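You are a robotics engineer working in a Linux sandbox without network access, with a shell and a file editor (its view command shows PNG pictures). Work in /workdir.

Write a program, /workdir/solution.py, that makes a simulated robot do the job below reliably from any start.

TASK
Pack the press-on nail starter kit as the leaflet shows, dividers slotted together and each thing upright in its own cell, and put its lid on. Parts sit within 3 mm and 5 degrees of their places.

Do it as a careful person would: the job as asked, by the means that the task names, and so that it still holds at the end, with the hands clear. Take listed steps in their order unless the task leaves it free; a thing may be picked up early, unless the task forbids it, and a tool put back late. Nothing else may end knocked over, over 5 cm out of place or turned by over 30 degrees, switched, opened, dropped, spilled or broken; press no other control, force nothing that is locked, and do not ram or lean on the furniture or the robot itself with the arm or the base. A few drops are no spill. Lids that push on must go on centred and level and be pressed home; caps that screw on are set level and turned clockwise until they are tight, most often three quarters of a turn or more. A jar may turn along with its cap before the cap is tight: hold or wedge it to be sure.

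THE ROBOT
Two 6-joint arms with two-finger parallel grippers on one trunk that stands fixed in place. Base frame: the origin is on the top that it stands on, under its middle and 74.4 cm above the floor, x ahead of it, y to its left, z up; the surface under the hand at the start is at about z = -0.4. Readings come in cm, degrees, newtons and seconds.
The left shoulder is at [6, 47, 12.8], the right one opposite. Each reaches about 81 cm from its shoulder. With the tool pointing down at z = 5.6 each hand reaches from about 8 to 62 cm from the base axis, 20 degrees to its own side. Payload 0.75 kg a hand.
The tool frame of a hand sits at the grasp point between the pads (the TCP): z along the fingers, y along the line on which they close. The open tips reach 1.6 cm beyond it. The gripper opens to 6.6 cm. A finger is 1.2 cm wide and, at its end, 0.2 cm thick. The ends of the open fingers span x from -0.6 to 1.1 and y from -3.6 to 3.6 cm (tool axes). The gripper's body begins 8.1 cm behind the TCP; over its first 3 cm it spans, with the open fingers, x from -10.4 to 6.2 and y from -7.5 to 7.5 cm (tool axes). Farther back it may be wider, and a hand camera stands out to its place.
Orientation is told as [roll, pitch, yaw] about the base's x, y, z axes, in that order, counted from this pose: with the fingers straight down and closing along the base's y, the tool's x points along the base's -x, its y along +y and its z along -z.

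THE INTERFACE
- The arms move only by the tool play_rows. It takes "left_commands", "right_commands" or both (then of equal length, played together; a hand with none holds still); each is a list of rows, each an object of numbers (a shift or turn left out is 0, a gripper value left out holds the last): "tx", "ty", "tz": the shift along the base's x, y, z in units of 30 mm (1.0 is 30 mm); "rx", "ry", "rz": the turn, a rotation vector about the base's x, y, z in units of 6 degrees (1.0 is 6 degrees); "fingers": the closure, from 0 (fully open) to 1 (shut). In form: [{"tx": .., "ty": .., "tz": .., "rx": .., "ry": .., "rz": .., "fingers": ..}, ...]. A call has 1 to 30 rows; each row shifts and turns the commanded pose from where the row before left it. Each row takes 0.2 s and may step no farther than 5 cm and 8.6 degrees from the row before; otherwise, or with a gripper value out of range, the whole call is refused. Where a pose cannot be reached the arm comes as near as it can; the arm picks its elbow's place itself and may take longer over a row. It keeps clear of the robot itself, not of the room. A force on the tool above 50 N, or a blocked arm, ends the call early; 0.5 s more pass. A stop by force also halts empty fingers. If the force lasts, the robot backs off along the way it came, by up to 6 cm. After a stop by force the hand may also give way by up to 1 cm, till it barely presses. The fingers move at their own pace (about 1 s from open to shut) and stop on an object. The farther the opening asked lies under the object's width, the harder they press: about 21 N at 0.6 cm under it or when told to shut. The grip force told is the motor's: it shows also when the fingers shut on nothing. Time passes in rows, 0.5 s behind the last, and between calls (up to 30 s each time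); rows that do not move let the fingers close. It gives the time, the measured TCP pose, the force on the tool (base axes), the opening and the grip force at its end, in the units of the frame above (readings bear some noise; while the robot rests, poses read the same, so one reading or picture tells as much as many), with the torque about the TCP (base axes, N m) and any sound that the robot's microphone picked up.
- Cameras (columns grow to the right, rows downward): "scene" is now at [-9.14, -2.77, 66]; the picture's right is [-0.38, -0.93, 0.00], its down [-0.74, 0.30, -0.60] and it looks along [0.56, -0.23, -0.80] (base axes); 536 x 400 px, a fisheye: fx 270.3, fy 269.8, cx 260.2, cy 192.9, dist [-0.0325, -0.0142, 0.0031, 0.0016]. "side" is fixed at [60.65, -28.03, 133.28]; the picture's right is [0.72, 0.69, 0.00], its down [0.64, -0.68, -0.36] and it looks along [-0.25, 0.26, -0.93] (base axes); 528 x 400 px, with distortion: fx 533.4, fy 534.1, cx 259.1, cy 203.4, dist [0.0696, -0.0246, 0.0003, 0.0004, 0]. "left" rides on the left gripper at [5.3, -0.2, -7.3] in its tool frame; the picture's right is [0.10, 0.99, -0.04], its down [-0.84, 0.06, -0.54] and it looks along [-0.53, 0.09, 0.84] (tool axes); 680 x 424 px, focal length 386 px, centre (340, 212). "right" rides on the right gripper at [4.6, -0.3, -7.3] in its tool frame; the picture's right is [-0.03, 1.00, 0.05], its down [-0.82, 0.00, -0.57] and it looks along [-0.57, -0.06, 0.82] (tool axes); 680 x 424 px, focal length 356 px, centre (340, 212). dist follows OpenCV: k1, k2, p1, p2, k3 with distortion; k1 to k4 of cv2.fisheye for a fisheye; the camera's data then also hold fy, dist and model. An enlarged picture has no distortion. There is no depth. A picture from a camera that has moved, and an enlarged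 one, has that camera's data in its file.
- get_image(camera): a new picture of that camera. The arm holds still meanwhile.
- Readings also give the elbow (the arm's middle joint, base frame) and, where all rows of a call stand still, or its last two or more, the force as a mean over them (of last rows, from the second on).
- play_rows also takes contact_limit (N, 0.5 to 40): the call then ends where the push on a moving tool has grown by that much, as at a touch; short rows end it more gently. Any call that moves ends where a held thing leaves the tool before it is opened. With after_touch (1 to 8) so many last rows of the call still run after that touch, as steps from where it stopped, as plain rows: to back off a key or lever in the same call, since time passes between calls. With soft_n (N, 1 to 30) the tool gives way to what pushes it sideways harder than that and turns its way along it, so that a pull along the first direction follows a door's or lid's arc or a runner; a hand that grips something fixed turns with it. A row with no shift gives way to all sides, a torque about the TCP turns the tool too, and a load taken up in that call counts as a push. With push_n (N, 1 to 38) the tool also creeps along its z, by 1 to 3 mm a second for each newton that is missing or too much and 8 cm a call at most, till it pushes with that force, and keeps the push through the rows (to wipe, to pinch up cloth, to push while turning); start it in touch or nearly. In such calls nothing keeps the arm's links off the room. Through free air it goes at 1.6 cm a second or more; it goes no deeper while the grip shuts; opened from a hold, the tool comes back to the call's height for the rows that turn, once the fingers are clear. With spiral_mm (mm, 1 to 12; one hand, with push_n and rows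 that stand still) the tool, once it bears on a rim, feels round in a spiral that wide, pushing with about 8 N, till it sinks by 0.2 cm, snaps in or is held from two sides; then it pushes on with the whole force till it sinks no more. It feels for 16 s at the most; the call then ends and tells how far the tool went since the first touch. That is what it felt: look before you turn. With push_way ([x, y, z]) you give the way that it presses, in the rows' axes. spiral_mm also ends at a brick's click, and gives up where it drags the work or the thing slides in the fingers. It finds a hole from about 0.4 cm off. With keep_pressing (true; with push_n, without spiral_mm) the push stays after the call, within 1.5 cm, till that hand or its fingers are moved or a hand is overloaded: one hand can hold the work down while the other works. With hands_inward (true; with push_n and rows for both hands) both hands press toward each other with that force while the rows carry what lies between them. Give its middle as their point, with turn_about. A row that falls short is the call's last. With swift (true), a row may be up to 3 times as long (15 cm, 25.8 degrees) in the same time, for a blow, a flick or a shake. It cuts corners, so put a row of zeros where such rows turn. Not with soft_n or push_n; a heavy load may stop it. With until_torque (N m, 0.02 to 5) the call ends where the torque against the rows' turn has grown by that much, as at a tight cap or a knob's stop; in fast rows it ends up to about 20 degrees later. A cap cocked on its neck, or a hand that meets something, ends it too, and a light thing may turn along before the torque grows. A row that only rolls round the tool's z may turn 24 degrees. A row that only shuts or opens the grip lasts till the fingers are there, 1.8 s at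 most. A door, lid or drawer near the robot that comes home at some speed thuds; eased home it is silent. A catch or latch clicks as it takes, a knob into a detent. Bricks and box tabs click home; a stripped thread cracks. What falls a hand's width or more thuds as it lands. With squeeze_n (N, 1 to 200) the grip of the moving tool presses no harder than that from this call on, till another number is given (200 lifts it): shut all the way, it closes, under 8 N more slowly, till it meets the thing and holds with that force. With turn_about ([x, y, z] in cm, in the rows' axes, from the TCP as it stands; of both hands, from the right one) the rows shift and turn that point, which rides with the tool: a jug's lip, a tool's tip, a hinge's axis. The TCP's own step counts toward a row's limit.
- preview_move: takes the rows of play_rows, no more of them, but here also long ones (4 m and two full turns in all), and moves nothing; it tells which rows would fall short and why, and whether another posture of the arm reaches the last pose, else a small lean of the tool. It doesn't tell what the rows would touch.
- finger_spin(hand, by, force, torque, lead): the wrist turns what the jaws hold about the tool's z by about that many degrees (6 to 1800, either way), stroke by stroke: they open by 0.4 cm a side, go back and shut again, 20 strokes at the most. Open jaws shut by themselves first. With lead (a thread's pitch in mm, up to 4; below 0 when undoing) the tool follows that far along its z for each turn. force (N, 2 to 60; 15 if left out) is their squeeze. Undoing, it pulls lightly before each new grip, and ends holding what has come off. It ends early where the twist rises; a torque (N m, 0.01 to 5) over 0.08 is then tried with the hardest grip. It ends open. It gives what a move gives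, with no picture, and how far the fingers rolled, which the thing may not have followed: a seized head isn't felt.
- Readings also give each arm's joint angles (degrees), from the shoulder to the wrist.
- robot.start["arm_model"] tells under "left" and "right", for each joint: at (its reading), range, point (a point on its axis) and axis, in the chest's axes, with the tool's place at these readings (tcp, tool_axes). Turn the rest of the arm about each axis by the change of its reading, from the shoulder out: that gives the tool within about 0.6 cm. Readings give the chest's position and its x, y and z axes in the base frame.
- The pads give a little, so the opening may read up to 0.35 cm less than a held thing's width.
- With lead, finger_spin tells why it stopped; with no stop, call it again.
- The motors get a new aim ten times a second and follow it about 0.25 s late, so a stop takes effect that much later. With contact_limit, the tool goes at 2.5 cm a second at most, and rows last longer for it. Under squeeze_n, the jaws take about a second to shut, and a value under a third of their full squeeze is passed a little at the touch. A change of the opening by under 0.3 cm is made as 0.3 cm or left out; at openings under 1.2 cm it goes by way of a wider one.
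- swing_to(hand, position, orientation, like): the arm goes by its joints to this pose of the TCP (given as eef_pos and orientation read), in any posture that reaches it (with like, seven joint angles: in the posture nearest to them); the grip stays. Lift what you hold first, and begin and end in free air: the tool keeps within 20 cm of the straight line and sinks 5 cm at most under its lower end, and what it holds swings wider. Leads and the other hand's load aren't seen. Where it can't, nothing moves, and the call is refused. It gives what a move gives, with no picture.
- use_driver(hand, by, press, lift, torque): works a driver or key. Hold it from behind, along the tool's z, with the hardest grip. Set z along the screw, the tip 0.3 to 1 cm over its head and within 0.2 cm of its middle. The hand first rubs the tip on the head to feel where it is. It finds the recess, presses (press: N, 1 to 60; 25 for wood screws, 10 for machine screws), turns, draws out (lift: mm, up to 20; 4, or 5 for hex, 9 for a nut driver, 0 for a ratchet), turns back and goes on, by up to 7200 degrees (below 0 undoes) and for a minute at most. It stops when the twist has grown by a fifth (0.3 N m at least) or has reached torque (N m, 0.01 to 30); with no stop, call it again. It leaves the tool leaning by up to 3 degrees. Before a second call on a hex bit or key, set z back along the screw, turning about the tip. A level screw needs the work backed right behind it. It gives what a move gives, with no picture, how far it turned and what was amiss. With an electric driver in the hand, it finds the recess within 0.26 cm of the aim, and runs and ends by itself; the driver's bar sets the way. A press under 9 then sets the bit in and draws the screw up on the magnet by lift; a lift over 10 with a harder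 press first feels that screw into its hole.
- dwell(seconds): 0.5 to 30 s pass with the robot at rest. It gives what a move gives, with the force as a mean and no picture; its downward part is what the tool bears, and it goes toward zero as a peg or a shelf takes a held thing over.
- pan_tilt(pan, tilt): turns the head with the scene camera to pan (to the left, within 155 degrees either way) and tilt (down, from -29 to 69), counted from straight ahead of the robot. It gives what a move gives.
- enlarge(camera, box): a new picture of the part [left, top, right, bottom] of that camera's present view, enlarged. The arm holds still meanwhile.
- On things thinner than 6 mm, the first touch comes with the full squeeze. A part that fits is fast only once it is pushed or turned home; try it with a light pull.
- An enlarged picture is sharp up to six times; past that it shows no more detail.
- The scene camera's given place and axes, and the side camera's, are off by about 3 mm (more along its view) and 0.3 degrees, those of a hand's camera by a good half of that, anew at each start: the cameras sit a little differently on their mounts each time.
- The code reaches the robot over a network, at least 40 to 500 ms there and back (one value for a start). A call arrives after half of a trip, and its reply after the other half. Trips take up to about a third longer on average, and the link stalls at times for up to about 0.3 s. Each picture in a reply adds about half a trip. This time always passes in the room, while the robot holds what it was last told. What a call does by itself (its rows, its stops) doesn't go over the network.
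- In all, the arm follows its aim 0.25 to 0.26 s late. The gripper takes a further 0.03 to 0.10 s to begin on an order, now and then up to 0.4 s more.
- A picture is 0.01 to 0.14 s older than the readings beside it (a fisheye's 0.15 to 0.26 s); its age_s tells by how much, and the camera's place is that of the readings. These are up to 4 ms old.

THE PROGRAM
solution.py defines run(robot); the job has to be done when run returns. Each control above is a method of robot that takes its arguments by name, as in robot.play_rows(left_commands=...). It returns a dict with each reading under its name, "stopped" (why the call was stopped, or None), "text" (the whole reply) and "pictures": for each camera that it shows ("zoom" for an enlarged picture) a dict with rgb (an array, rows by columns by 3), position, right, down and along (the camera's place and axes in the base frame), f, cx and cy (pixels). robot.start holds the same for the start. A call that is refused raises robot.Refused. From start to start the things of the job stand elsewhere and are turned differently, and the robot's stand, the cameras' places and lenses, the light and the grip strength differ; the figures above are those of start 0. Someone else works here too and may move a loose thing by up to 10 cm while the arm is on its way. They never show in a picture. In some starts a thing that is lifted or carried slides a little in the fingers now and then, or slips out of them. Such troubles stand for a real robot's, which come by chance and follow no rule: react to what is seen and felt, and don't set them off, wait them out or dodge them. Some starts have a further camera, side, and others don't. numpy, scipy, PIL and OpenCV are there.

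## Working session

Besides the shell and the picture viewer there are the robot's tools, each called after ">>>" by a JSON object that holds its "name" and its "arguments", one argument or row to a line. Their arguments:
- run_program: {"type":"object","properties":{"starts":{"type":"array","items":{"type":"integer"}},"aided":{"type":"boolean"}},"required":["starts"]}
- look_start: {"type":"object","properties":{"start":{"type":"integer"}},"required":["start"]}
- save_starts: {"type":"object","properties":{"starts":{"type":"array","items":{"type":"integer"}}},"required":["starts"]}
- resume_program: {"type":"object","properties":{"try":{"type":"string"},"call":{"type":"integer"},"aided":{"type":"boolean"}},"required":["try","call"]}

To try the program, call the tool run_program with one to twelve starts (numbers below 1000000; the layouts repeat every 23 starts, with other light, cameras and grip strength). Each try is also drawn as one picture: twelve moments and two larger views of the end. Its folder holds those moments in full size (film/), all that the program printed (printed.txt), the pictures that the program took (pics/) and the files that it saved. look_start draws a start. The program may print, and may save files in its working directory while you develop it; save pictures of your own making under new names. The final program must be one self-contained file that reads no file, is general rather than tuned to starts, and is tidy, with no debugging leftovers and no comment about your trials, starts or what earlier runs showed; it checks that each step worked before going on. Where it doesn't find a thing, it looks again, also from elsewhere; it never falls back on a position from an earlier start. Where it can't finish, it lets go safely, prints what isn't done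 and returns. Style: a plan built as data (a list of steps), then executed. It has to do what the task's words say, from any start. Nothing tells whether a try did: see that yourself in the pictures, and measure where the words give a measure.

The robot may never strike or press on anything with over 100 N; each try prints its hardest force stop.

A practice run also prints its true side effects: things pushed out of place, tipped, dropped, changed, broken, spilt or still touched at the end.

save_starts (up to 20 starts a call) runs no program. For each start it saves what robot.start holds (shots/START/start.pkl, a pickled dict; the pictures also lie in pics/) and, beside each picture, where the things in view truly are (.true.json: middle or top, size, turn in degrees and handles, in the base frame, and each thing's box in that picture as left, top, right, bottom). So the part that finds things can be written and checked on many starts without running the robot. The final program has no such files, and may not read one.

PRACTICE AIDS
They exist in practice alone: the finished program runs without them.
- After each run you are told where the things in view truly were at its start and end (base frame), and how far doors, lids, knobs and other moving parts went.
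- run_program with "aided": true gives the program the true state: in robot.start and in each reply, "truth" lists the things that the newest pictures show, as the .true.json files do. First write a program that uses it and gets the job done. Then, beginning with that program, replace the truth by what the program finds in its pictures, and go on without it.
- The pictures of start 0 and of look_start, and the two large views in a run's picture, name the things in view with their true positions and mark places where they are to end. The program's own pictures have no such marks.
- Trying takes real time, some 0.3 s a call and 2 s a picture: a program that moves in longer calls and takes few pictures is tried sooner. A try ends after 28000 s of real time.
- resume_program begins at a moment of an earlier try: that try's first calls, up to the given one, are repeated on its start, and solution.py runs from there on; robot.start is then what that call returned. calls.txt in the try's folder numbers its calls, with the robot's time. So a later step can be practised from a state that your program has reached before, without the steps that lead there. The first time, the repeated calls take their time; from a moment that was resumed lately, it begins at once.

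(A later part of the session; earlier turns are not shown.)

```bash
cd /workdir && cat src/35_survey.py src/37_hunt.py
```

```text
# ---------------------------------------------------------------- finding things

# The least presence at which a part counts as found.
PRESENT = 0.17
# The plates and turrets of the arms, and the foot and post of the head camera.
STANDS = Shape([block((-18, 17), (s * 35.5, s * 58), (-0.5, 0.5)) for s in SIDES]
               + [block((-2, 14), (s * 39, s * 55), (0, 16)) for s in SIDES]
               + [block((-5, 5), (-5, 5), (-0.5, 2)), prism([(-3, 0), (3, 0), (-5, 50), (-10, 50)], (-3, 3), None)])


class Head:
    """The head camera. It stays still, so all its pictures share one frame and one colour balance."""

    def __init__(self, robot, pan, tilt):
        self.robot = robot
        robot.pan_tilt(pan=pan, tilt=tilt)
        self.lens = robot.get_image(camera="scene")["pictures"]["scene"]
        self.reference = None

    def enlarged(self, points):
        lens = self.lens
        local = (np.asarray(points) - lens["position"]) @ np.array([lens["right"], lens["down"], lens["along"]]).T
        matrix = np.array([[lens["f"], 0, lens["cx"]], [0, lens["fy"], lens["cy"]], [0, 0, 1]])
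        pixels = cv2.fisheye.distortPoints((local[:, :2] / local[:, 2:])[None], matrix, np.array(lens["dist"]))[0]
        size = np.array(lens["rgb"].shape[1::-1])
        half = np.clip(np.ptp(pixels, axis=0).max() / 2 + 4, 32, size.min() / 2)
        middle = np.clip((pixels.min(0) + pixels.max(0)) / 2, half, size - half)
        box = [int(edge) for edge in np.r_[middle - half, middle + half]]
        return self.robot.enlarge(camera="scene", box=box)["pictures"]["zoom"]

    def zoom(self, points):
        """A view that shows these points as large as it can."""
        return self.balanced(View(self.enlarged(points)))

    def balanced(self, view):
        """The view, with the exposure and colour balance of the last panorama."""
        pixels = square_grid(250, 10) + view.size / 2
        there = self.reference.project(view.on_plane(pixels, 0))
        known = lookup(self.reference.clear, there) > 0.99
        if known.any():
            view.rgb *= np.median((lookup(self.reference.rgb, there) / (lookup(view.rgb, pixels) + 0.1))[known], 0)
        return view

    def panorama(self):
        """One sharp view of the whole work area, balanced so that the leaflet's paper is white."""
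        tiles = [block((2, 72), (-46, 46), (0, 26))[0]]
        tiles += [block(x, y, (0, 4))[0] for x in ((6, 37), (35, 76)) for y in ((-44, -15), (-16, 15), (14, 44))]
        view = stitch([self.enlarged(tile) for tile in tiles])
        (left, top), (right, bottom) = np.maximum(view.project([(58, 20, 26), (48, -25, 6)]), 0).astype(int)
        rgb = view.rgb[top:bottom, left:right].reshape(-1, 3)
        view.rgb *= COLOURS["paper"] / np.median(rgb[rgb.sum(1) >= np.percentile(rgb.sum(1), 70)], 0)
        self.reference = copy.deepcopy(view)
        for solid in STANDS.solids:
            view.hide(solid, 2)
        return view


def stitch(pictures, f=800):
    """Joins enlarged pictures into one; the first must cover the others."""
    canvas = {**pictures[0], "f": f, "cx": 0.5, "cy": 0.5}
    corners = View(canvas).project([(2, -47, 0), (2, 47, 0), (72, 0, 28)])
    origin, size = corners.min(0), np.ptp(corners, axis=0).astype(int)
    layers = []
    for picture in pictures:
        ratio, rgb = f / picture["f"], picture["rgb"].astype(np.float32)
        warp = np.c_[np.eye(2) * ratio, -origin - ratio * (np.array([picture["cx"], picture["cy"]]) - 0.5)]
        layers.append((cv2.warpAffine(rgb, warp, size, borderMode=cv2.BORDER_REPLICATE),
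                       cv2.warpAffine(np.ones(rgb.shape[:2]), warp, size) > 0.99))
    whole = layers[0][0].copy()
    for rgb, covered in layers[1:]:
        whole[covered] = rgb[covered] * np.median((layers[0][0][covered] + 1) / (rgb[covered] + 1), 0)
    return View({**canvas, "rgb": whole, "cx": 0.5 - origin[0], "cy": 0.5 - origin[1]})


def likeness(seen, wanted):
    """0 to 1: how alike two tones are. Hue counts most, then saturation, then brightness."""
    saturation, hue = norm(wanted[..., 1:]), unit(wanted[..., 1:])
    miss = seen - wanted
    paler = (miss[..., 1:] * hue).sum(-1) / (0.05 + 0.28 * saturation)
    off_hue = (miss[..., 1] * hue[..., 1] - miss[..., 2] * hue[..., 0]) / (0.05 + 0.12 * saturation)
    return np.exp(-0.5 * ((miss[..., 0] / 0.35) ** 2 + paler ** 2 + off_hue ** 2))


def map_pixels(view, z, cell=MAP_CELL):
    """Where the cells of a level map at height z are in a view. Rows run along y, columns along x."""
    x, y = (np.arange(low, low + size, cell) for low, size in zip(MAP_CORNER, MAP_SIZE))
    return view.project(np.stack(np.meshgrid(x, y, [z]), -1)[:, :, 0])


def uncovered(view, bodies, margin=1):
    """The view's clear pixels that none of the bodies covers."""
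    other = copy.copy(view)
    other.clear = view.clear.copy()
    for body in bodies:
        other.hide(apply(body.world(), body.shape.points), margin)
    return other.clear


def map_ground(scene, view):
    """Notes the tone of the table and trays, as the background of the things on them."""
    pixels = np.clip(map_pixels(view, scene.table), 0, view.size - 1)
    rgb = np.clip(lookup(view.rgb, pixels), 0, 255).astype(np.uint8)
    covered = lookup(uncovered(view, scene.bodies, 4), pixels) < 0.99
    scene.ground = tone(cv2.medianBlur(cv2.inpaint(rgb, covered.astype(np.uint8), 3, cv2.INPAINT_NS), 13))


def shown_pixels(scene, view, body):
    """Sample pixels where a view should show a body with its load, their expected tones, and the share not hidden."""
    corners = view.project(np.vstack([apply(other.world(), other.shape.points) for other in scene.load(body)]))
    pixels = corners.min(0) + (square_grid(0.5, 0.03) + 0.5) * np.ptp(corners, axis=0)
    own, tones = scene.render(view, pixels, scene.load(body))
    shown = (own < scene.render(view, pixels, scene.others(body))[0]) & (lookup(view.clear, pixels) > 0.99)
    return pixels[shown], tones[shown], shown.sum() / max(np.isfinite(own).sum(), 1)


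def learn_tones(scene, view, body):
    """Notes how the body's materials look in today's light."""
    pixels, expected, _ = shown_pixels(scene, view, body)
    pose = body.world()
    _, solid, normal = body.shape.cast(apply(inverse(pose), view.world()[:3, 3]), view.rays(pixels) @ pose[:3, :3])
    seen, materials = tone(lookup(view.rgb, pixels)), np.array(body.shape.materials)[solid]
    for material, face in itertools.product(set(materials), (0, 1)):
        chosen = (materials == material) & ((normal @ pose[2, :3] < 0.5) == face)
        if chosen.sum() >= 12:
            scene.tones[material][face] += 0.7 * np.median((seen - expected)[chosen], 0)


def presence(scene, view, body):
    """0 to 1: how well a head view shows the body where it is thought to be, in outline and colour."""
    pixels, tones, _ = shown_pixels(scene, view, body)
    edges = scene.all_edges(view, body, 3)
    if len(pixels) < 5 or len(edges.local) < 10:
        return 0.0
    weight, normal = support(view, edges), placed(view, edges)[2]
    both_ways = np.linalg.det(normal.T * weight @ normal) / np.linalg.det(normal.T @ normal + np.eye(2))
    return np.sqrt(abs(both_ways) * likeness(tone(lookup(view.rgb, pixels)), tones).mean())


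def ground_level(scene, view, body):
    """The height of what a body stands on: the table, or a tray, which is paler."""
    points = apply(body.world(), body.shape.points)[:, :2].astype(np.float32)
    middle, size, angle = cv2.minAreaRect(points)
    corners = cv2.boxPoints((middle, np.add(size, 1.2), angle))
    ring = np.linspace(corners, np.roll(corners, 1, 0), 15).reshape(-1, 2)
    pixels = view.project(np.c_[ring, np.full(len(ring), scene.table + TRAY / 2)])
    pixels = pixels[lookup(uncovered(view, scene.bodies + [body]), pixels) > 0.99]
    wood = np.median(scene.ground[44:164, 10:26].reshape(-1, 3), 0)[1:]
    on_tray = len(pixels) and np.mean(tone(lookup(view.rgb, pixels))[:, 1:] @ wood < 0.65 * wood @ wood) > 0.35
    return scene.table + TRAY * body.scale * bool(on_tray)


def patch_score(chart, cell, half, yaw):
    """How much a rectangle of these half sizes stands out at each place of a map."""
    grid = square_grid(norm(half) + 2.5, cell)
    side = round(len(grid) ** 0.5)
    ahead, aside = (np.abs(grid @ at(yaw=yaw)[:2, :2]) - half).T.reshape(2, side, side)
    inside = (ahead <= 0) & (aside <= 0)
    around = ((ahead > 0) & (ahead < 2.5) & (aside <= 0)) | ((ahead <= 0) & (aside > 0.2) & (aside < 0.5))
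    return cv2.filter2D(chart, -1, (inside - 0.6 * around) / inside.sum(), borderType=cv2.BORDER_CONSTANT)


def pattern_score(scene, view, chart, cell, z, part, pose):
    """How much each place of a map of tones at height z looks like the part does in this pose."""
    part.pose = pose
    grid = square_grid(1.3 * part.shape.radius, cell) + pose[:2, 3]
    side = round(len(grid) ** 0.5)
    depth, wanted = scene.render(view, view.project(np.c_[grid, np.full(len(grid), z)]), scene.load(part))
    weight = (np.isfinite(depth) / np.isfinite(depth).sum()).reshape(side, side)
    wanted_mean = weight.ravel() @ wanted
    wanted = cv2.GaussianBlur((wanted - wanted_mean).reshape(side, side, 3) * (weight > 0)[..., None], (0, 0), 0.7)
    wanted -= np.tensordot(weight, wanted)
    mean = cv2.filter2D(chart, -1, weight)
    variance = cv2.filter2D(norm(chart) ** 2, -1, weight) - norm(mean) ** 2
    shared = sum(cv2.filter2D(chart[..., k], -1, weight * wanted[..., k]) for k in range(3))
    return 2 * shared / (variance + np.sum(weight * norm(wanted) ** 2)) * likeness(mean, wanted_mean) ** 0.15


def guesses(scene, view, part, yaws):
    """Likely poses of a standing part, best first: by its pattern, colour or thin bright top."""
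    size, faint = part.shape.high - part.shape.low, part.kind is SHORT_DIVIDER
    half, tones = np.maximum(size[:2] / 2, 0.14 if faint else 0.5), tone(view.rgb)
    free = uncovered(view, scene.others(part))
    if len(set(part.shape.materials)) > 1:
        cell, z, count = part.shape.radius / 18, scene.table + 0.7 * size[2], 4
        pixels = map_pixels(view, z, cell)
        chart = lookup(cv2.GaussianBlur(tones, (0, 0), 6 * cell), pixels)
        poses = [at(40, 0, scene.table, yaw) for yaw in yaws]
        scores = (pattern_score(scene, view, chart, cell, z, part, pose) * lookup(free, pixels) for pose in poses)
    else:
        marks = likeness(tones, np.average(scene.tones[part.shape.materials[0]], 0, (size[1], size[2] / 2)))
        cell, foot, count = min(half[1], 0.25), scene.table + TRAY, 4
        chart = np.mean([lookup(marks * free, map_pixels(view, foot + share * size[2], cell))
                         for share in (0.25, 0.5, 0.75)], 0, np.float32)
        if faint:
            ridge = cv2.morphologyEx(np.log(view.rgb.min(2) + 12), cv2.MORPH_TOPHAT, np.ones((7, 7)))
            chart *= np.minimum(lookup(ridge * free, map_pixels(view, foot + size[2], cell)) / 0.12, 1)
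            count = 10
        scores = (patch_score(chart, cell, half, yaw) for yaw in yaws)
    best = best_yaw = 0
    for yaw, score in zip(yaws, scores):
        best, best_yaw = np.maximum(best, score), np.where(score > best, yaw, best_yaw)
    for _ in range(count):
        row, column = np.unravel_index(best.argmax(), best.shape)
        yaw = float(best_yaw[row, column])
        yield at(*(MAP_CORNER + cell * np.array([column, row])), scene.table + TRAY / 2, yaw)
        cv2.ellipse(best, ((float(column), float(row)), 2.4 * half / cell, yaw / DEG), 0, -1)


def fit_level(scene, view, part, shift, height, yaw, reaches=(8, 5, 3, 2)):
    """Fits a part that stays level, with its load, to one view."""
    free = {part: spread(part, shift, height, 0, yaw)}
    fit(scene, [(view, body) for body in scene.bulk(part)], free, reaches)


def settle(scene, view, part, reach, turns):
    """Brings a part from a rough place to where its edges agree best with a head view."""
    start, middle = part.world(), part.middle()
    pixels_per_cm = view.f / norm(middle - view.world()[:3, 3])
    pitch = max(reach * pixels_per_cm / 8, 1)
    slope_map, shifts = slopes(view, 0.6 * pitch), square_grid(reach * pixels_per_cm, pitch)
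    best = (0, start)
    for yaw in turns:
        part.place(at(*middle, yaw) @ at(*-middle) @ start)
        edges = scene.all_edges(view, part, 3 + part.shape.radius)
        if len(edges.local) > 5:
            _, pixels, normal = placed(view, edges)
            scores = edge_scores(slope_map, pixels + shifts[:, None], normal, edges.step)
            if scores.max() > best[0]:
                there = view.on_plane(view.project(middle) + shifts[scores.argmax()], middle[2])
                best = (scores.max(), at(*there - middle) @ part.world())
    part.place(best[1])
    fit_level(scene, view, part, 2, 0.04 * part.shape.radius, 0.2, np.linspace(2 * pitch + 1, 2, 4))


def set_height(view, part, level):
    """Slides a part along the line of sight until it rests at this level. Returns the change of distance."""
    eye, foot = view.world()[:3, 3], apply(part.pose, part.shape.points)[:, 2].min()
    ratio = (eye[2] - level) / (eye[2] - foot)
    part.pose = at(*(ratio - 1) * (np.r_[part.middle()[:2], foot] - eye)) @ part.pose
    return ratio


def find(scene, view, part):
    """Looks for a standing part all over a head view. Leaves it at the best place and returns its presence."""
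    thin, turns = part.shape.high[1] < 0.5, part.kind.turns
    step = (3 if thin else 10) * DEG
    yaws = np.arange(-np.pi, 2 * np.pi / turns - np.pi, step) if turns else [0]
    trials = step * np.arange(-5, 5, 0.5) if turns == 4 else step * np.arange(-1.5, 2, 0.5)
    best = (0.0, part.pose)
    for part.pose in guesses(scene, view, part, yaws):
        settle(scene, view, part, (0.3 if thin else 1.2) + 0.1 * part.shape.radius, trials if turns else [0])
        best = max(best, (presence(scene, view, part), part.pose), key=FIRST)
        if best[0] > 0.5:
            break
    part.pose = best[1]
    return best[0]


def find_leaflet(scene, view, leaflet):
    leaflet.pose = next(guesses(scene, view, leaflet, np.arange(-135, -44, 5) * DEG))
    settle(scene, view, leaflet, 6, np.arange(-10, 11, 2.5) * DEG)
    fit(scene, [(view, leaflet)], {leaflet: spread(leaflet, 4, 3, 0.5 * DEG, 0.1)}, (12, 8, 6, 4, 3, 2))
    return support(view, scene.edges(view, leaflet), 2.5).mean()


def size_up(scene, view, part):
    """Gives a part the size at which, looking the same, it stands on the table."""
    fit_level(scene, view, part, 3, 3, 0.1, (5, 3, 2, 2))
    eye = view.world()[:3, 3]
    ratio = (eye[2] - scene.table) / (eye[2] - part.pose[2, 3])
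    part.pose = at(*(ratio - 1) * (part.pose[:3, 3] - eye)) @ part.pose
    part.resize(part.scale * ratio)


class Sightings:
    """What several views tell about a part that may lie anywhere, in any pose."""

    STRIDE = 3
    # The change of tone of a glossy thing inside the box.
    MIRRORED = np.array([-0.35, 0.12, 0.08])

    def __init__(self, scene, part, panorama):
        self.scene, self.part, self.charts = scene, part, {}
        self.random = np.random.default_rng(0)
        faces = np.vstack([scene.tones[material] for material in sorted(set(part.shape.materials))])
        self.tones = faces if part.kind.turns else np.vstack([faces, faces + self.MIRRORED])
        self.commonness = [0.08 + 10 * likeness(tone(panorama.rgb[::9, ::9]), face).mean() for face in self.tones]
        self.add(panorama)

    def add(self, view):
        """Charts where a view shows the part's colours while the known things do not explain them."""
        for solid in STANDS.solids:
            view.hide(solid, 8)
        pixels = np.stack(np.meshgrid(*[np.arange(0.0, size, self.STRIDE) for size in view.size]), -1)
        depth, expected = self.scene.render(view, pixels.reshape(-1, 2), self.scene.bodies)
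        seen = tone(lookup(view.rgb, pixels))
        explained = np.max([likeness(seen, np.roll(expected.reshape(seen.shape), shift, (0, 1)))
                            for shift in square_grid(2, 2)], 0)
        alike = [likeness(seen, face) for face in self.tones]
        marks = np.max([own / (own + 3 * explained + common) for own, common in zip(alike, self.commonness)], 0)
        marks -= 0.15 * explained + 0.25 * np.exp(-10 * np.max(alike, 0))
        marks *= lookup(uncovered(view, [body for body in self.scene.bodies if body.name == "leaflet"]), pixels)
        self.charts[view] = np.dstack([marks, np.minimum(depth, 200).reshape(marks.shape)]).astype(np.float32)

    def likeliest(self, near, tried):
        """The place where the views best agree on the part, rather near one point and away from those tried."""
        spans = zip([*MAP_CORNER, self.scene.table + 0.5], [*MAP_SIZE, 12])
        points = np.stack(np.meshgrid(*[np.arange(low, low + size, 0.7) for low, size in spans]), -1)
        votes = 0
        for view, chart in self.charts.items():
            marks, depth = np.moveaxis(lookup(chart, view.project(points) / self.STRIDE), -1, 0)
            votes += marks * (norm(points - view.world()[:3, 3]) < depth)
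        blur = self.part.shape.radius / 3
        scores = ndimage.gaussian_filter(np.maximum(votes, 0) ** 3, (blur, blur, 1)) / (20 + norm(points - near))
        for place in tried:
            scores[norm(points - place) < 2] = 0
        return points.reshape(-1, 3)[scores.argmax()]

    def outlines(self, place, groups=8, members=48):
        """Poses near a place in which the part best covers its colours, by several random searches."""
        shape, random, count = self.part.shape, self.random, groups * members
        samples = random.uniform(shape.low, shape.high, (6000, 3))
        samples = 0.95 * (samples[np.abs(shape.distance(samples) + 0.15) < 0.15][:220] - shape.middle)
        windows = []
        for view, chart in self.charts.items():
            cell = shape.radius / 7 * view.f / norm(place - view.world()[:3, 3])
            pixels = view.project(place) + cell * (square_grid(16, 1)[:, None] + square_grid(0.35, 0.33))
            marks, depth = lookup(chart, pixels / self.STRIDE).T
            windows += [(view, cell, marks.mean(0), np.median(depth, 0))] * bool(marks.any())

        def cover(turns, places):
            points = samples @ turns.transpose(0, 2, 1) + places[:, None]
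            total = 20 * np.minimum(points[..., 2].min(1) - self.scene.table, 0)
            for view, cell, marks, depth in windows:
                cells = np.clip((view.project(points) - view.project(place)) / cell + 16.5, 0, 32).astype(int) @ [1, 33]
                shown = norm(points - view.world()[:3, 3]) < depth[cells] + 0.2
                covered = np.zeros((count, len(marks)), np.float32)
                covered[np.nonzero(shown)[0], cells[shown]] = 1
                total += covered @ marks
            return total

        turns, places = Rotation.random(count, random).as_matrix(), np.tile(place, (count, 1))
        scores = cover(turns, places)
        for turn, size in enumerate(np.geomspace(1, 0.1, 50)):
            new_turns = Rotation.from_rotvec(random.normal(0, 0.3 * size, places.shape)).as_matrix() @ turns
            new_places = places + random.normal(0, 0.2 * shape.radius * size, places.shape)
            new_scores = cover(new_turns, new_places)
            better = new_scores > scores
            turns[better], places[better], scores[better] = new_turns[better], new_places[better], new_scores[better]
            if turn >= 12 and turn % 3 == 0:
                ranks = np.argsort(-scores.reshape(groups, members)) + members * np.arange(groups)[:, None]
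                kept = np.repeat(ranks[:, :members // 2], 2)
                turns, places, scores = turns[kept], places[kept], scores[kept]
        self.debug = np.sort(scores[::members])[::-1]
        return [at(*places[k]) @ block_diag(turns[k], 1) @ at(*-shape.middle)
                for k in members * np.argsort(-scores[::members])]

    def pin_down(self, place, guess):
        """Leaves the part in its best pose near a place or a guessed pose, and returns its presence there."""
        scene, part, middle = self.scene, self.part, at(*self.part.shape.middle)
        poses = self.outlines(place)
        flips = [middle @ twist([0, 0, 0, *np.pi * axis]) @ inverse(middle) for axis in np.eye(3)]
        poses += [pose @ flip for pose in poses[:2] for flip in flips]
        poses += [at(*(poses[0] @ middle)[:2, 3], scene.table + FLOOR, yaw_of(poses[0])), guess]
        found = []
        for part.pose in poses:
            for reaches in ((12, 8), (6, 4, 3, 2)):
                fit(scene, [(view, part) for view in self.charts], {part: spread(part, 0.4, 0.4, 0.15, 0.15)}, reaches)
            shown = np.mean(sorted(presence(scene, view, part) for view in self.charts)[-3:])
            detail = sum(support(view, scene.edges(view, part)).sum() for view in self.charts)
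            found.append((shown * detail ** 0.35, shown, part.pose))
        _, shown, part.pose = max(found, key=FIRST)
        if part.name == "buffer block" and part.pose[2, 2] < 0:
            part.pose = part.pose @ flips[0]
        if not part.tumbled() or not part.kind.turns:
            x, y = part.pose[:2, 0 if part.kind.turns else 2]
            lean = twist([0, 0, 0, 0, part.tilt() * part.tumbled(), 0])
            part.pose = at(*part.middle(), np.arctan2(y, x)) @ lean @ inverse(middle)
        return shown
```

```bash
cd /workdir && cat src/40_arm.py src/45_plan.py
```

```text
# ---------------------------------------------------------------- the arms

DOWN = twist([0, 0, 0, 0, np.pi, 0])
JOINT_AXES = (2, 1, 1, 2, 1, 2)
FULL_OPENING = 6.6
TIP, PAD_MIDDLE = 1.56, 0.3

# In the tool's frame: the rail, the housing, the camera and the wrist.
BULK = Shape([block((-3, 3), (-7.8, 7.8), (-10.4, -7.4)), block((-10.8, -3), (-2.6, 2.6), (-17, -10.5)),
              block((3, 6.9), (-1.3, 1.3), (-9.6, -6.8)), block((-3.8, 2.8), (-2.8, 2.8), (-22, -10.4))])
# Cross sections of a finger: z, the span in x, and the span outward from its pad.
FINGER = np.array([(TIP, -0.23, 0.79, 0.03, 0.16), (-2.4, -1.8, 1.72, 0.48, 1.45),
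                   (-4.3, -2.3, 3.0, 0.6, 2.3), (-6.5, -2.6, 3.0, 0.75, 2.65)])


def finger_points(opening, side, sections=FINGER):
    return np.array([(x, side * (opening / 2 + y), z) for z, low, high, inner, outer in sections
                     for x in (low, (low + high) / 2, high) for y in (inner, outer)])


class Trouble(Exception):
    """Something is not as it should be for going on."""


class Linkage:
    """An arm as its readings have it. Angles count from an arm that points straight up."""

    def __init__(self, start, hand):
        model = start["arm_model"][hand]
        points = np.array([model["point"][k] for k in (1, 3, 5)] + [model["tcp"]])
        self.shoulder = start["chest position"] + points[0] @ np.array(start["chest axes"])
        self.upper, self.fore, self.hand = norm(np.diff(points, axis=0))

    def frames(self, q):
        """The frame of each joint and, last, that of the tool."""
        pose, frames = at(*self.shoulder), []
        for angle, axis, length in zip(q, JOINT_AXES, (0, self.upper, self.fore, 0, 0, self.hand)):
            frames.append(pose @ twist(angle * np.eye(6)[3 + axis]))
            pose = frames[-1] @ at(z=length)
        return np.array(frames + [pose])

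    def pose(self, q):
        return self.frames(q)[-1]

    def solve(self, pose):
        """Joint angles for a tool pose; the elbow comes out straight if it is out of reach."""
        upper, fore = self.upper, self.fore
        wrist = pose[:3, 3] - self.hand * pose[:3, 2] - self.shoulder
        bend = np.arccos(np.clip((wrist @ wrist - upper ** 2 - fore ** 2) / (2 * upper * fore), -1, 1))
        lean = np.arctan2(norm(wrist[:2]), wrist[2]) - np.arctan2(fore * np.sin(bend), upper + fore * np.cos(bend))
        swing = np.arctan2(wrist[1], wrist[0])
        rest = twist([0, 0, 0, 0, -lean - bend, 0]) @ at(yaw=-swing) @ pose
        return np.array([swing, lean, bend, np.arctan2(rest[1, 2], rest[0, 2]),
                         np.arccos(np.clip(rest[2, 2], -1, 1)), np.arctan2(rest[2, 1], -rest[2, 0])])

    def jacobian(self, q):
        """Per joint: the tool's shift in the base's axes and its turn in its own."""
        frames = self.frames(q)
        axes = frames[range(6), :3, JOINT_AXES]
        return np.hstack([np.cross(axes, frames[6, :3, 3] - frames[:6, :3, 3]), axes @ frames[6, :3, :3]]).T

    def levers(self, q):
        """The lever that the arm's weight has on each joint, in forearm lengths."""
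        frames = self.frames(q)
        axes = frames[range(6), :3, JOINT_AXES]
        arms = apply(frames[6], [0, 0, -self.hand / 2]) - frames[:6, :3, 3]
        arms[1] += 0.55 * (frames[2, :3, 3] - frames[1, :3, 3])
        return (axes[:, 0] * arms[:, 1] - axes[:, 1] * arms[:, 0]) / self.fore


class Calibration:
    """Where the tool truly is for given readings; a Kalman filter fed by the hand camera."""

    OFFSET, FLEX, BASE, TOOL, LOCAL = (slice(k, k + 6) for k in range(0, 30, 6))
    SPREAD = np.concatenate([
        np.array([0.8, 0.8, 0.8, 2.5, 2.5, 2.5]) * DEG, np.array([0, 0.4, 0.4, 1, 1, 0]) * DEG,
        [0.6] * 3 + [0.4 * DEG] * 3, [0.06] * 3 + [0.25 * DEG] * 3, [0.06] * 3 + [0.15 * DEG] * 3, [0.01]])

    def __init__(self, linkage):
        self.linkage, self.q = linkage, np.zeros(6)
        self.state, self.covariance = np.zeros(len(self.SPREAD)), np.diag(self.SPREAD ** 2)

    def pose(self, q, change=0.0):
        state = self.state + change
        pose = self.linkage.pose(q + state[self.OFFSET] + state[self.FLEX] * self.linkage.levers(q))
        pose[:3, 3] *= 1 + state[-1]
        return twist(state[self.BASE]) @ pose @ twist(state[self.TOOL] + state[self.LOCAL])

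    def solve(self, pose):
        state = self.state
        pose = inverse(twist(state[self.BASE])) @ pose @ inverse(twist(state[self.TOOL] + state[self.LOCAL]))
        pose[:3, 3] /= 1 + state[-1]
        q = self.linkage.solve(pose) - state[self.OFFSET]
        return q - state[self.FLEX] * self.linkage.levers(q)

    def sensitivity(self):
        back = inverse(self.pose(self.q))
        return np.array([untwist(back @ self.pose(self.q, 1e-5 * e)) for e in np.eye(len(self.state))]).T / 1e-5

    def predict(self, q):
        """Lets the local correction fade with the way gone. Returns the tool's pose and covariance."""
        kept = np.ones(len(self.state))
        kept[self.LOCAL] = 0.93 * np.exp(-np.sum(((q - self.q) / [0.5, 0.7, 0.7, 1, 1, 2]) ** 2))
        self.q, self.state = q, self.state * kept
        self.covariance = self.covariance * np.outer(kept, kept) + np.diag((1 - kept ** 2) * self.SPREAD ** 2)
        sensitivity = self.sensitivity()
        return self.pose(q), sensitivity @ self.covariance @ sensitivity.T

    def correct(self, pose, covariance):
        """Takes in the tool's pose and covariance from a fit that began with the prediction."""
        sensitivity = self.sensitivity()
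        predicted = sensitivity @ self.covariance @ sensitivity.T
        gain = self.covariance @ sensitivity.T @ np.linalg.inv(predicted)
        self.state = self.state + gain @ untwist(inverse(self.pose(self.q)) @ pose)
        self.state = self.state + gain @ untwist(inverse(self.pose(self.q)) @ pose)
        self.covariance = self.covariance - gain @ (predicted - covariance) @ gain.T


class Motors:
    """Turns wanted joint angles into rows, leading each joint by its sag and its friction.

    Both are learnt from the readings, and so is the commanded pose, which the robot does not tell.
    """

    SAG, FRICTION = slice(6, 12), slice(12, 18)

    def __init__(self, linkage, q):
        self.linkage = linkage
        self.state = np.r_[np.zeros(6), 0, 0.59, 0.56, 1.5, 1.5, 0, 0.26, 0.58, 0.46, 0.11, 0.1, 0.32] * DEG
        self.covariance = np.diag((0.15 * self.state) ** 2)
        self.anchor(q, 0.3)

    def anchor(self, q, doubt):
        """Guesses the commanded pose anew from where the arm rests."""
        self.command = self.linkage.pose(q + 0.8 * self.state[self.SAG] * self.linkage.levers(q))
        self.covariance = block_diag(np.diag([doubt] * 3 + [1.5 * doubt * DEG] * 3) ** 2, self.covariance[6:, 6:])
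        self.direction = np.zeros(6)

    def rows(self, q, path):
        rows = []
        for aim in path:
            self.direction = np.sign(aim - q) * (np.abs(aim - q) > np.array([4, 5, 6, 8, 8, 12]) * 0.01 * DEG)
            q = np.where(self.direction, aim, q)
            lead = self.state[self.SAG] * self.linkage.levers(aim) + self.state[self.FRICTION] * self.direction
            command = self.linkage.pose(aim + lead)
            step = np.r_[(command - self.command)[:3, 3] / 3, untwist(command @ inverse(self.command))[3:] / (6 * DEG)]
            pieces = int(max(norm(step[:3]) / 1.6, norm(step[3:]) / 1.4)) + 1
            rows += [dict(zip(("tx", "ty", "tz", "rx", "ry", "rz"), map(float, step / pieces)))] * pieces
            self.command = command
        return rows

    def learn(self, before, q):
        """Learns from how far the joints that have just moved freely trail the command."""
        to_joints = np.linalg.pinv(self.linkage.jacobian(q))
        model = np.hstack([-to_joints, np.diag(self.linkage.levers(q)), np.diag(self.direction)])
        noise = to_joints @ np.diag([0.05] * 3 + [0.1 * DEG] * 3) ** 2 @ to_joints.T + np.eye(6) * (0.11 * DEG) ** 2
        self.covariance[:6, :6] += np.diag([0.015] * 3 + [0.02 * DEG] * 3) ** 2
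        surprise = wrap(self.linkage.solve(self.command) - q) - model @ self.state
        expected = model @ self.covariance @ model.T + noise
        use = ((q - before) * self.direction > 0.1 * DEG) & (surprise ** 2 < 12 * expected.diagonal())
        if use.any():
            gain = self.covariance @ model[use].T @ np.linalg.inv(expected[np.ix_(use, use)])
            self.state = self.state + gain @ surprise[use]
            self.covariance = self.covariance - gain @ model[use] @ self.covariance
            self.command = at(*self.state[:3]) @ self.command @ twist([0, 0, 0, *self.state[3:6]])
            self.state[:6] = 0


class Arm:
    """One arm with its gripper and camera. Poses given to it are true ones."""

    def __init__(self, robot, hand):
        self.robot, self.hand = robot, hand
        self.linkage = Linkage(robot.start, hand)
        self.calibration = Calibration(self.linkage)
        self.tool = Body(np.eye(4))
        self.held, self.grasp, self.source, self.attempts = None, None, None, 0
        self.read(robot.start)
        self.motors = Motors(self.linkage, self.q)
        self.mount = inverse(self.tool.pose) @ View(robot.start["pictures"][hand]).pose
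        self.rest = at(*self.linkage.shoulder * [1, 0.96, 0] + [20, 0, 28]) @ DOWN

    def read(self, reply):
        pose = at(*reply[self.hand + "_eef_pos"])
        pose[:3, :3] = Rotation.from_euler("xyz", reply[self.hand + "_orientation"], degrees=True).as_matrix()
        self.q = self.linkage.solve(pose @ DOWN)
        self.tool.pose = self.calibration.pose(self.q)
        self.opening = reply[self.hand + "_gripper_width"]

    def play(self, rows, **options):
        try:
            reply = self.robot.play_rows(**{self.hand + "_commands": rows}, **options)
            self.read(reply)
            reason = reply["stopped"]
        except self.robot.Refused as refusal:
            reason = refusal
        if reason:
            self.motors.anchor(self.q, 1.0)
            raise Trouble(f"the {self.hand} arm stopped: {reason}")

    def follow(self, path, touching=False):
        """Goes through these joint angles, one row each."""
        before = self.q
        rows = self.motors.rows(self.q, path)
        for first in range(0, len(rows), 30):
            self.play(rows[first:first + 30])
        if np.abs(wrap(self.q - path[-1])).max() > 8 * DEG:
            self.motors.anchor(self.q, 1.0)
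            raise Trouble(f"the {self.hand} arm fell short")
        if not touching:
            self.motors.learn(before, self.q)

    def line(self, start, end, pace):
        """Joint angles along a straight line, at a pace in cm a row."""
        shift, turn = end[:3, 3] - start[:3, 3], untwist(inverse(start) @ end)[3:]
        count = int(max(norm(shift), norm(turn) * 20) / pace) + 1
        return [self.calibration.solve(at(*share * shift) @ start @ twist([0, 0, 0, *share * turn]))
                for share in np.arange(1, count + 1) / count]

    def move(self, pose, pace=1.0, touching=False):
        self.follow(self.line(self.tool.pose, pose, pace), touching)

    def align(self, pose, points, play, offset=np.eye(4), pace=1.0):
        """Brings a frame, offset from the tool, to a pose, until its points are right within a play along its axes."""
        self.move(pose @ inverse(offset), pace)
        goal, extra = self.calibration.solve(pose @ inverse(offset)), np.zeros(6)
        for patience in np.linspace(1, 1.8, 10):
            if np.all(np.abs(apply(inverse(pose) @ self.tool.pose @ offset, points) - points) < np.multiply(play, patience)):
                break
            before = self.q
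            self.follow([goal + extra])
            stuck = (goal - self.q) * np.sign(goal - before) > 0.5 * np.abs(goal - before)
            extra = np.clip(extra + 0.6 * (goal - self.q), -0.3 * DEG, 0.3 * DEG) * stuck

    def set_fingers(self, opening):
        if abs(opening - self.opening) > 0.15:
            self.play([{"fingers": float(np.clip(1 - opening / FULL_OPENING, 0, 1))}])

    def shut(self, grasp):
        """Grips. A thick thing is met slowly first, so that it is not jolted."""
        for squeeze in (5, grasp.squeeze) if grasp.width > 0.6 else (grasp.squeeze,):
            self.play([{"fingers": 1.0}], squeeze_n=squeeze)

    def grips(self, grasp):
        return max(0.25 * grasp.width, grasp.width - 0.45) < self.opening < grasp.width + 0.3

    def view(self):
        view = View(self.robot.get_image(camera=self.hand)["pictures"][self.hand])
        view.pose, view.parent = self.mount, self.tool
        return view

    def hide_fingers(self, view, margin):
        for side, sections in itertools.product(SIDES, zip(FINGER, FINGER[1:])):
            view.hide(apply(self.tool.pose, finger_points(self.opening, side, sections)), margin)

    def hide(self, view):
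        """Marks what the whole arm covers in a head view."""
        self.hide_fingers(view, 0.002 * view.f)
        for solid in BULK.solids:
            view.hide(apply(self.tool.pose, solid), 0.002 * view.f)
        joints = self.linkage.frames(self.q)[[1, 2, 4], :3, 3]
        ball = 4.5 * unit(np.array(list(itertools.product((-1, 0, 1), repeat=3))))
        for ends in (joints[:2], joints[1:]):
            view.hide((ends[:, None] + ball).reshape(-1, 3), 1)

    def find_mount(self):
        """Corrects the camera's place on the gripper by the outlines of the open fingers."""
        view, scene = self.view(), Scene()
        scene.ground, scene.tones["finger"] = tone(np.full((2, 2, 3), 170)), tone([COLOURS["finger"]] * 2)
        fingers = Body(np.eye(4), Shape([(finger_points(self.opening, s, FINGER[:2]), "finger") for s in SIDES]), self.tool)
        for side in SIDES:
            view.hide(apply(self.tool.pose, finger_points(self.opening, side, FINGER[1:])), 8)
        fit(scene, [(view, fingers)], {view: np.diag([0.16] * 3 + [0.2 * DEG] * 3) ** 2}, (26, 18, 12, 8, 5, 3, 2, 2))
        found = support(view, scene.edges(view, fingers), 2.5).mean() > 0.5
        if found:
            self.mount = view.pose
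        return found


# ---------------------------------------------------------------- choosing grasps and ways

# pose: the tool in the part's frame; opening: of the fingers before and after they hold it; squeeze: in N.
Grasp = namedtuple("Grasp", "pose width opening squeeze")
# A pose to leave a part in, at an extra cost, coming down by some rise.
End = namedtuple("End", "extra pose rise step")
# before: the other arm's route to the source, if that is in the air.
Route = namedtuple("Route", "cost arm grasp source destination end before", defaults=[None] * 6)
BULK_POINTS = np.vstack([np.linspace(*BULK.points[ends], 6) for ends in BULK.ends])
FINGER_SECTIONS = np.vstack([np.linspace(*FINGER[:2], 10), np.linspace(*FINGER[1:3], 4)[1:], FINGER[3]])
PADS = at(PAD_MIDDLE, 0, TIP - 0.6)


def alike(part, pose):
    """All poses in which the part looks as it does in this one."""
    turns = part.kind.turns or 24
    return [pose @ at(yaw=2 * np.pi * k / turns) for k in range(turns)]


def both_fingers(opening, sections=FINGER_SECTIONS):
    return np.vstack([finger_points(opening, side, sections) for side in SIDES])


def grasps(part, any_way):
    """The ways of holding a part: from above by its grips, or any way that its shape allows."""
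    flips = (0, np.pi) if part.kind.turns == 1 or any_way and part.kind.turns == 2 else (0,)
    grips, tilts = part.kind.grips, (0, 12, -12, 24, -24, 34, -34)
    if any_way:
        grips, tilts = grips + part.kind.spare_grips, range(-180, 180, 10)
    for grip, flip, tilt in itertools.product(grips, flips, tilts):
        spot = at(*(part.scale - 1) * grip.spot[:3, 3]) @ grip.spot @ at(yaw=flip)
        pose = spot @ twist([0, 0, 0, 0, tilt * DEG, 0]) @ DOWN @ at(-PAD_MIDDLE, 0, grip.depth - TIP)
        width = grip.width * part.scale
        if part.shape.distance(apply(pose, np.vstack([both_fingers(width + 0.2), BULK_POINTS]))).min() > 0:
            yield Grasp(pose, width, max(width + 0.7, 1.3), 6 if grip is EDGE_GRIP else 200)


def clearance(points, obstacles, enough):
    """The least distance from these points to the obstacles, up to what is enough."""
    for body in obstacles:
        near = points[norm(points - body.middle()) < body.shape.radius + enough]
        if len(near):
            enough = min(enough, body.shape.distance(apply(inverse(body.world()), near)).min())
    return enough


def strain(arm, pose):
    """How awkward a tool pose is for an arm; infinite if it is out of its range."""
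    _, _, bend, roll, pitch, spin = np.abs(arm.calibration.solve(pose)) / DEG
    if not (24 < bend < 135 and roll < 110 and 22 < pitch < 119 and spin < 165):
        return np.inf
    return (max(45 - bend, 0) / 12) ** 2 + (max(35 - pitch, 0) / 10) ** 2 + (max(spin - 150, 0) / 15) ** 2


def gripper_shape(opening):
    return Shape([(solid, None) for solid in BULK.solids]
                 + [(finger_points(opening, side, ends), None) for side in SIDES for ends in zip(FINGER, FINGER[1:])])


def crowding(pose, opening, obstacles):
    """How poor a tool pose is for the room that it leaves; infinite if there is none."""
    finger_room = clearance(apply(pose, both_fingers(opening)), obstacles, 0.6)
    bulk_room = clearance(apply(pose, BULK_POINTS), obstacles, 2.5)
    if finger_room < -0.15 or bulk_room < 0.6:
        return np.inf
    return ((0.6 - finger_room) / 0.4) ** 4 + (2.5 - bulk_room) ** 2


class Planner:
    """Weighs the ways of moving one part, with everything else where it is now."""

    def __init__(self, scene, arms, part):
        self.arms, self.part, self.costs = arms, part, {}
        table = Body(at(z=scene.table), Shape([block((-20, 90), (-70, 70), (-5, -0.2))]))
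        self.obstacles = scene.others(part) + [Body(np.eye(4), STANDS), table]

    def cost(self, arm, pose, opening, rise):
        """How poor a pose is for gripping or letting go, if the tool must rise so far from it."""
        key = (arm.hand, pose.round(3).tobytes(), opening, rise)
        if key not in self.costs:
            lean = np.arccos(np.clip(-pose[2, 2], -1, 1))
            cost = max(strain(arm, pose), strain(arm, at(z=rise) @ pose)) if lean < 62 * DEG else np.inf
            if cost < np.inf:
                housing_in_view = max(unit(pose[:2, 3] + [9, 0]) @ unit(pose[:2, 0]) + 0.4, 0)
                cost += crowding(pose, opening, self.obstacles) + (lean / (28 * DEG)) ** 2
                cost += 1.2 * housing_in_view ** 2 + 0.1 * (1 + pose[0, 0])
            self.costs[key] = cost
        return self.costs[key]

    def best_end(self, arm, grasp, ends):
        """The least cost of a grasp at any of the ends, with the part's pose and the end for it."""
        return min(((end.extra + self.cost(arm, pose @ grasp.pose, grasp.opening, end.rise), pose, end)
                    for end in ends for pose in alike(self.part, end.pose)), key=FIRST)

    def takes(self, source, holder):
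        """The beginnings of all routes from a pose, the cheapest first."""
        if holder:
            return [Route(0, holder, holder.grasp._replace(pose=inverse(self.part.pose)), source)]
        routes = []
        for arm, grasp in itertools.product(self.arms, grasps(self.part, source[2, 2] < np.cos(4 * DEG))):
            cost, start, _ = self.best_end(arm, grasp, [End(0, source, 7.0, None)])
            routes += [Route(cost, arm, grasp, start)] * (cost < np.inf)
        return sorted(routes, key=FIRST)

    def finished(self, take, ends):
        cost, destination, end = self.best_end(take.arm, take.grasp, ends)
        return take._replace(cost=take.cost + cost, destination=destination, end=end)

    def route(self, source, ends, holder=None):
        """The best arm and grasp for taking the part from a pose to one of the ends."""
        best = Route(np.inf)
        for take in self.takes(source, holder):
            if take.cost < best.cost:
                best = min(best, self.finished(take, ends), key=FIRST)
        return best

    def relay(self, source, ends, holder=None):
        """The best route on which one hand holds the part out in the air, and the other takes it on."""
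        best, onward = Route(np.inf), {}
        meeting = at(23, 0, 13 + self.part.shape.radius)
        for give in self.takes(source, holder)[:40]:
            taker = next(arm for arm in self.arms if arm is not give.arm)
            if taker not in onward:
                onward[taker] = [self.finished(Route(0, taker, grasp), ends) for grasp in grasps(self.part, False)]
            giver = Body(give.grasp.pose, gripper_shape(give.grasp.opening))
            for route, turn in itertools.product(onward[taker], alike(self.part, np.eye(4))):
                tool = turn @ route.grasp.pose
                if give.cost + route.cost < best.cost and abs(tool[:3, 2] @ giver.pose[:3, 2]) < 0.6:
                    up = -unit(tool[:3, 2] + giver.pose[:3, 2])
                    left = unit(giver.pose[:3, 2] - tool[:3, 2]) * np.sign(taker.linkage.shoulder[1])
                    pose = meeting @ block_diag([np.cross(left, up), left, up], 1) @ at(*-self.part.shape.middle)
                    cost = give.cost + route.cost + crowding(tool, route.grasp.opening, [giver])
                    cost += strain(give.arm, pose @ giver.pose) + strain(taker, pose @ tool)
                    relay = route._replace(cost=cost, source=pose @ turn, before=give._replace(destination=pose))
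                    best = min(best, relay, key=FIRST)
        return best._replace(cost=best.cost + 10)


def sweep(arm, start, end):
    """Joint angles for a smooth swing between two poses that does not dip on the way."""
    first, last = arm.calibration.solve(start), arm.calibration.solve(end)
    turn = np.abs(last - first) / DEG
    count = int(1.3 * max(norm(end[:3, 3] - start[:3, 3]) / 3.8, (turn[0] + turn[5]) / 8, turn.max() / 7)) + 1
    path = []
    for time in np.arange(1, count + 1) / count:
        share = time - np.sin(2 * np.pi * time) / 20
        pose = arm.calibration.pose(first + share * (last - first))
        pose[2, 3] = start[2, 3] + share * (end[2, 3] - start[2, 3])
        path.append(arm.calibration.solve(pose))
    return path


def way(scene, arm, end):
    """Joint angles that take the tool up, over everything and clear of the leaflet, and down to a pose."""
    load = both_fingers(arm.opening, FINGER)
    if arm.held:
        load = np.vstack([load, apply(arm.held.pose, arm.held.shape.points)])
    standing = scene.others(arm.tool)
    tall = [body for body in standing if body.name == "leaflet"] + [Body(np.eye(4), STANDS)]
    top = max([apply(body.world(), body.shape.points)[:, 2].max() for body in standing if body not in tall], default=0)
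    start = arm.tool.pose
    first, last = (at(z=max(top + 2 - apply(pose, load)[:, 2].min(), 0)) @ pose for pose in (start, end))
    best = (-np.inf, None)
    for back in (0, 5, 10, 15):
        turning_x = max(first[0, 3], last[0, 3]) - back
        stops = [first] + [at(x=turning_x - pose[0, 3]) @ pose for pose in (first, last) if pose[0, 3] > turning_x] + [last]
        path = [q for ends in zip(stops, stops[1:]) for q in sweep(arm, *ends)]
        room = [clearance(apply(arm.calibration.pose(q), np.vstack([load, BULK_POINTS])), tall, 3.0) for q in path]
        best = max(best, (min(room) - 0.05 * back, path), key=FIRST)
        if min(room) == 3.0:
            break
    rise = arm.line(start, first, 1.2) if first[2, 3] > start[2, 3] else []
    sink = arm.line(last, end, 1.2) if last[2, 3] > end[2, 3] else []
    return rise + best[1] + sink
```

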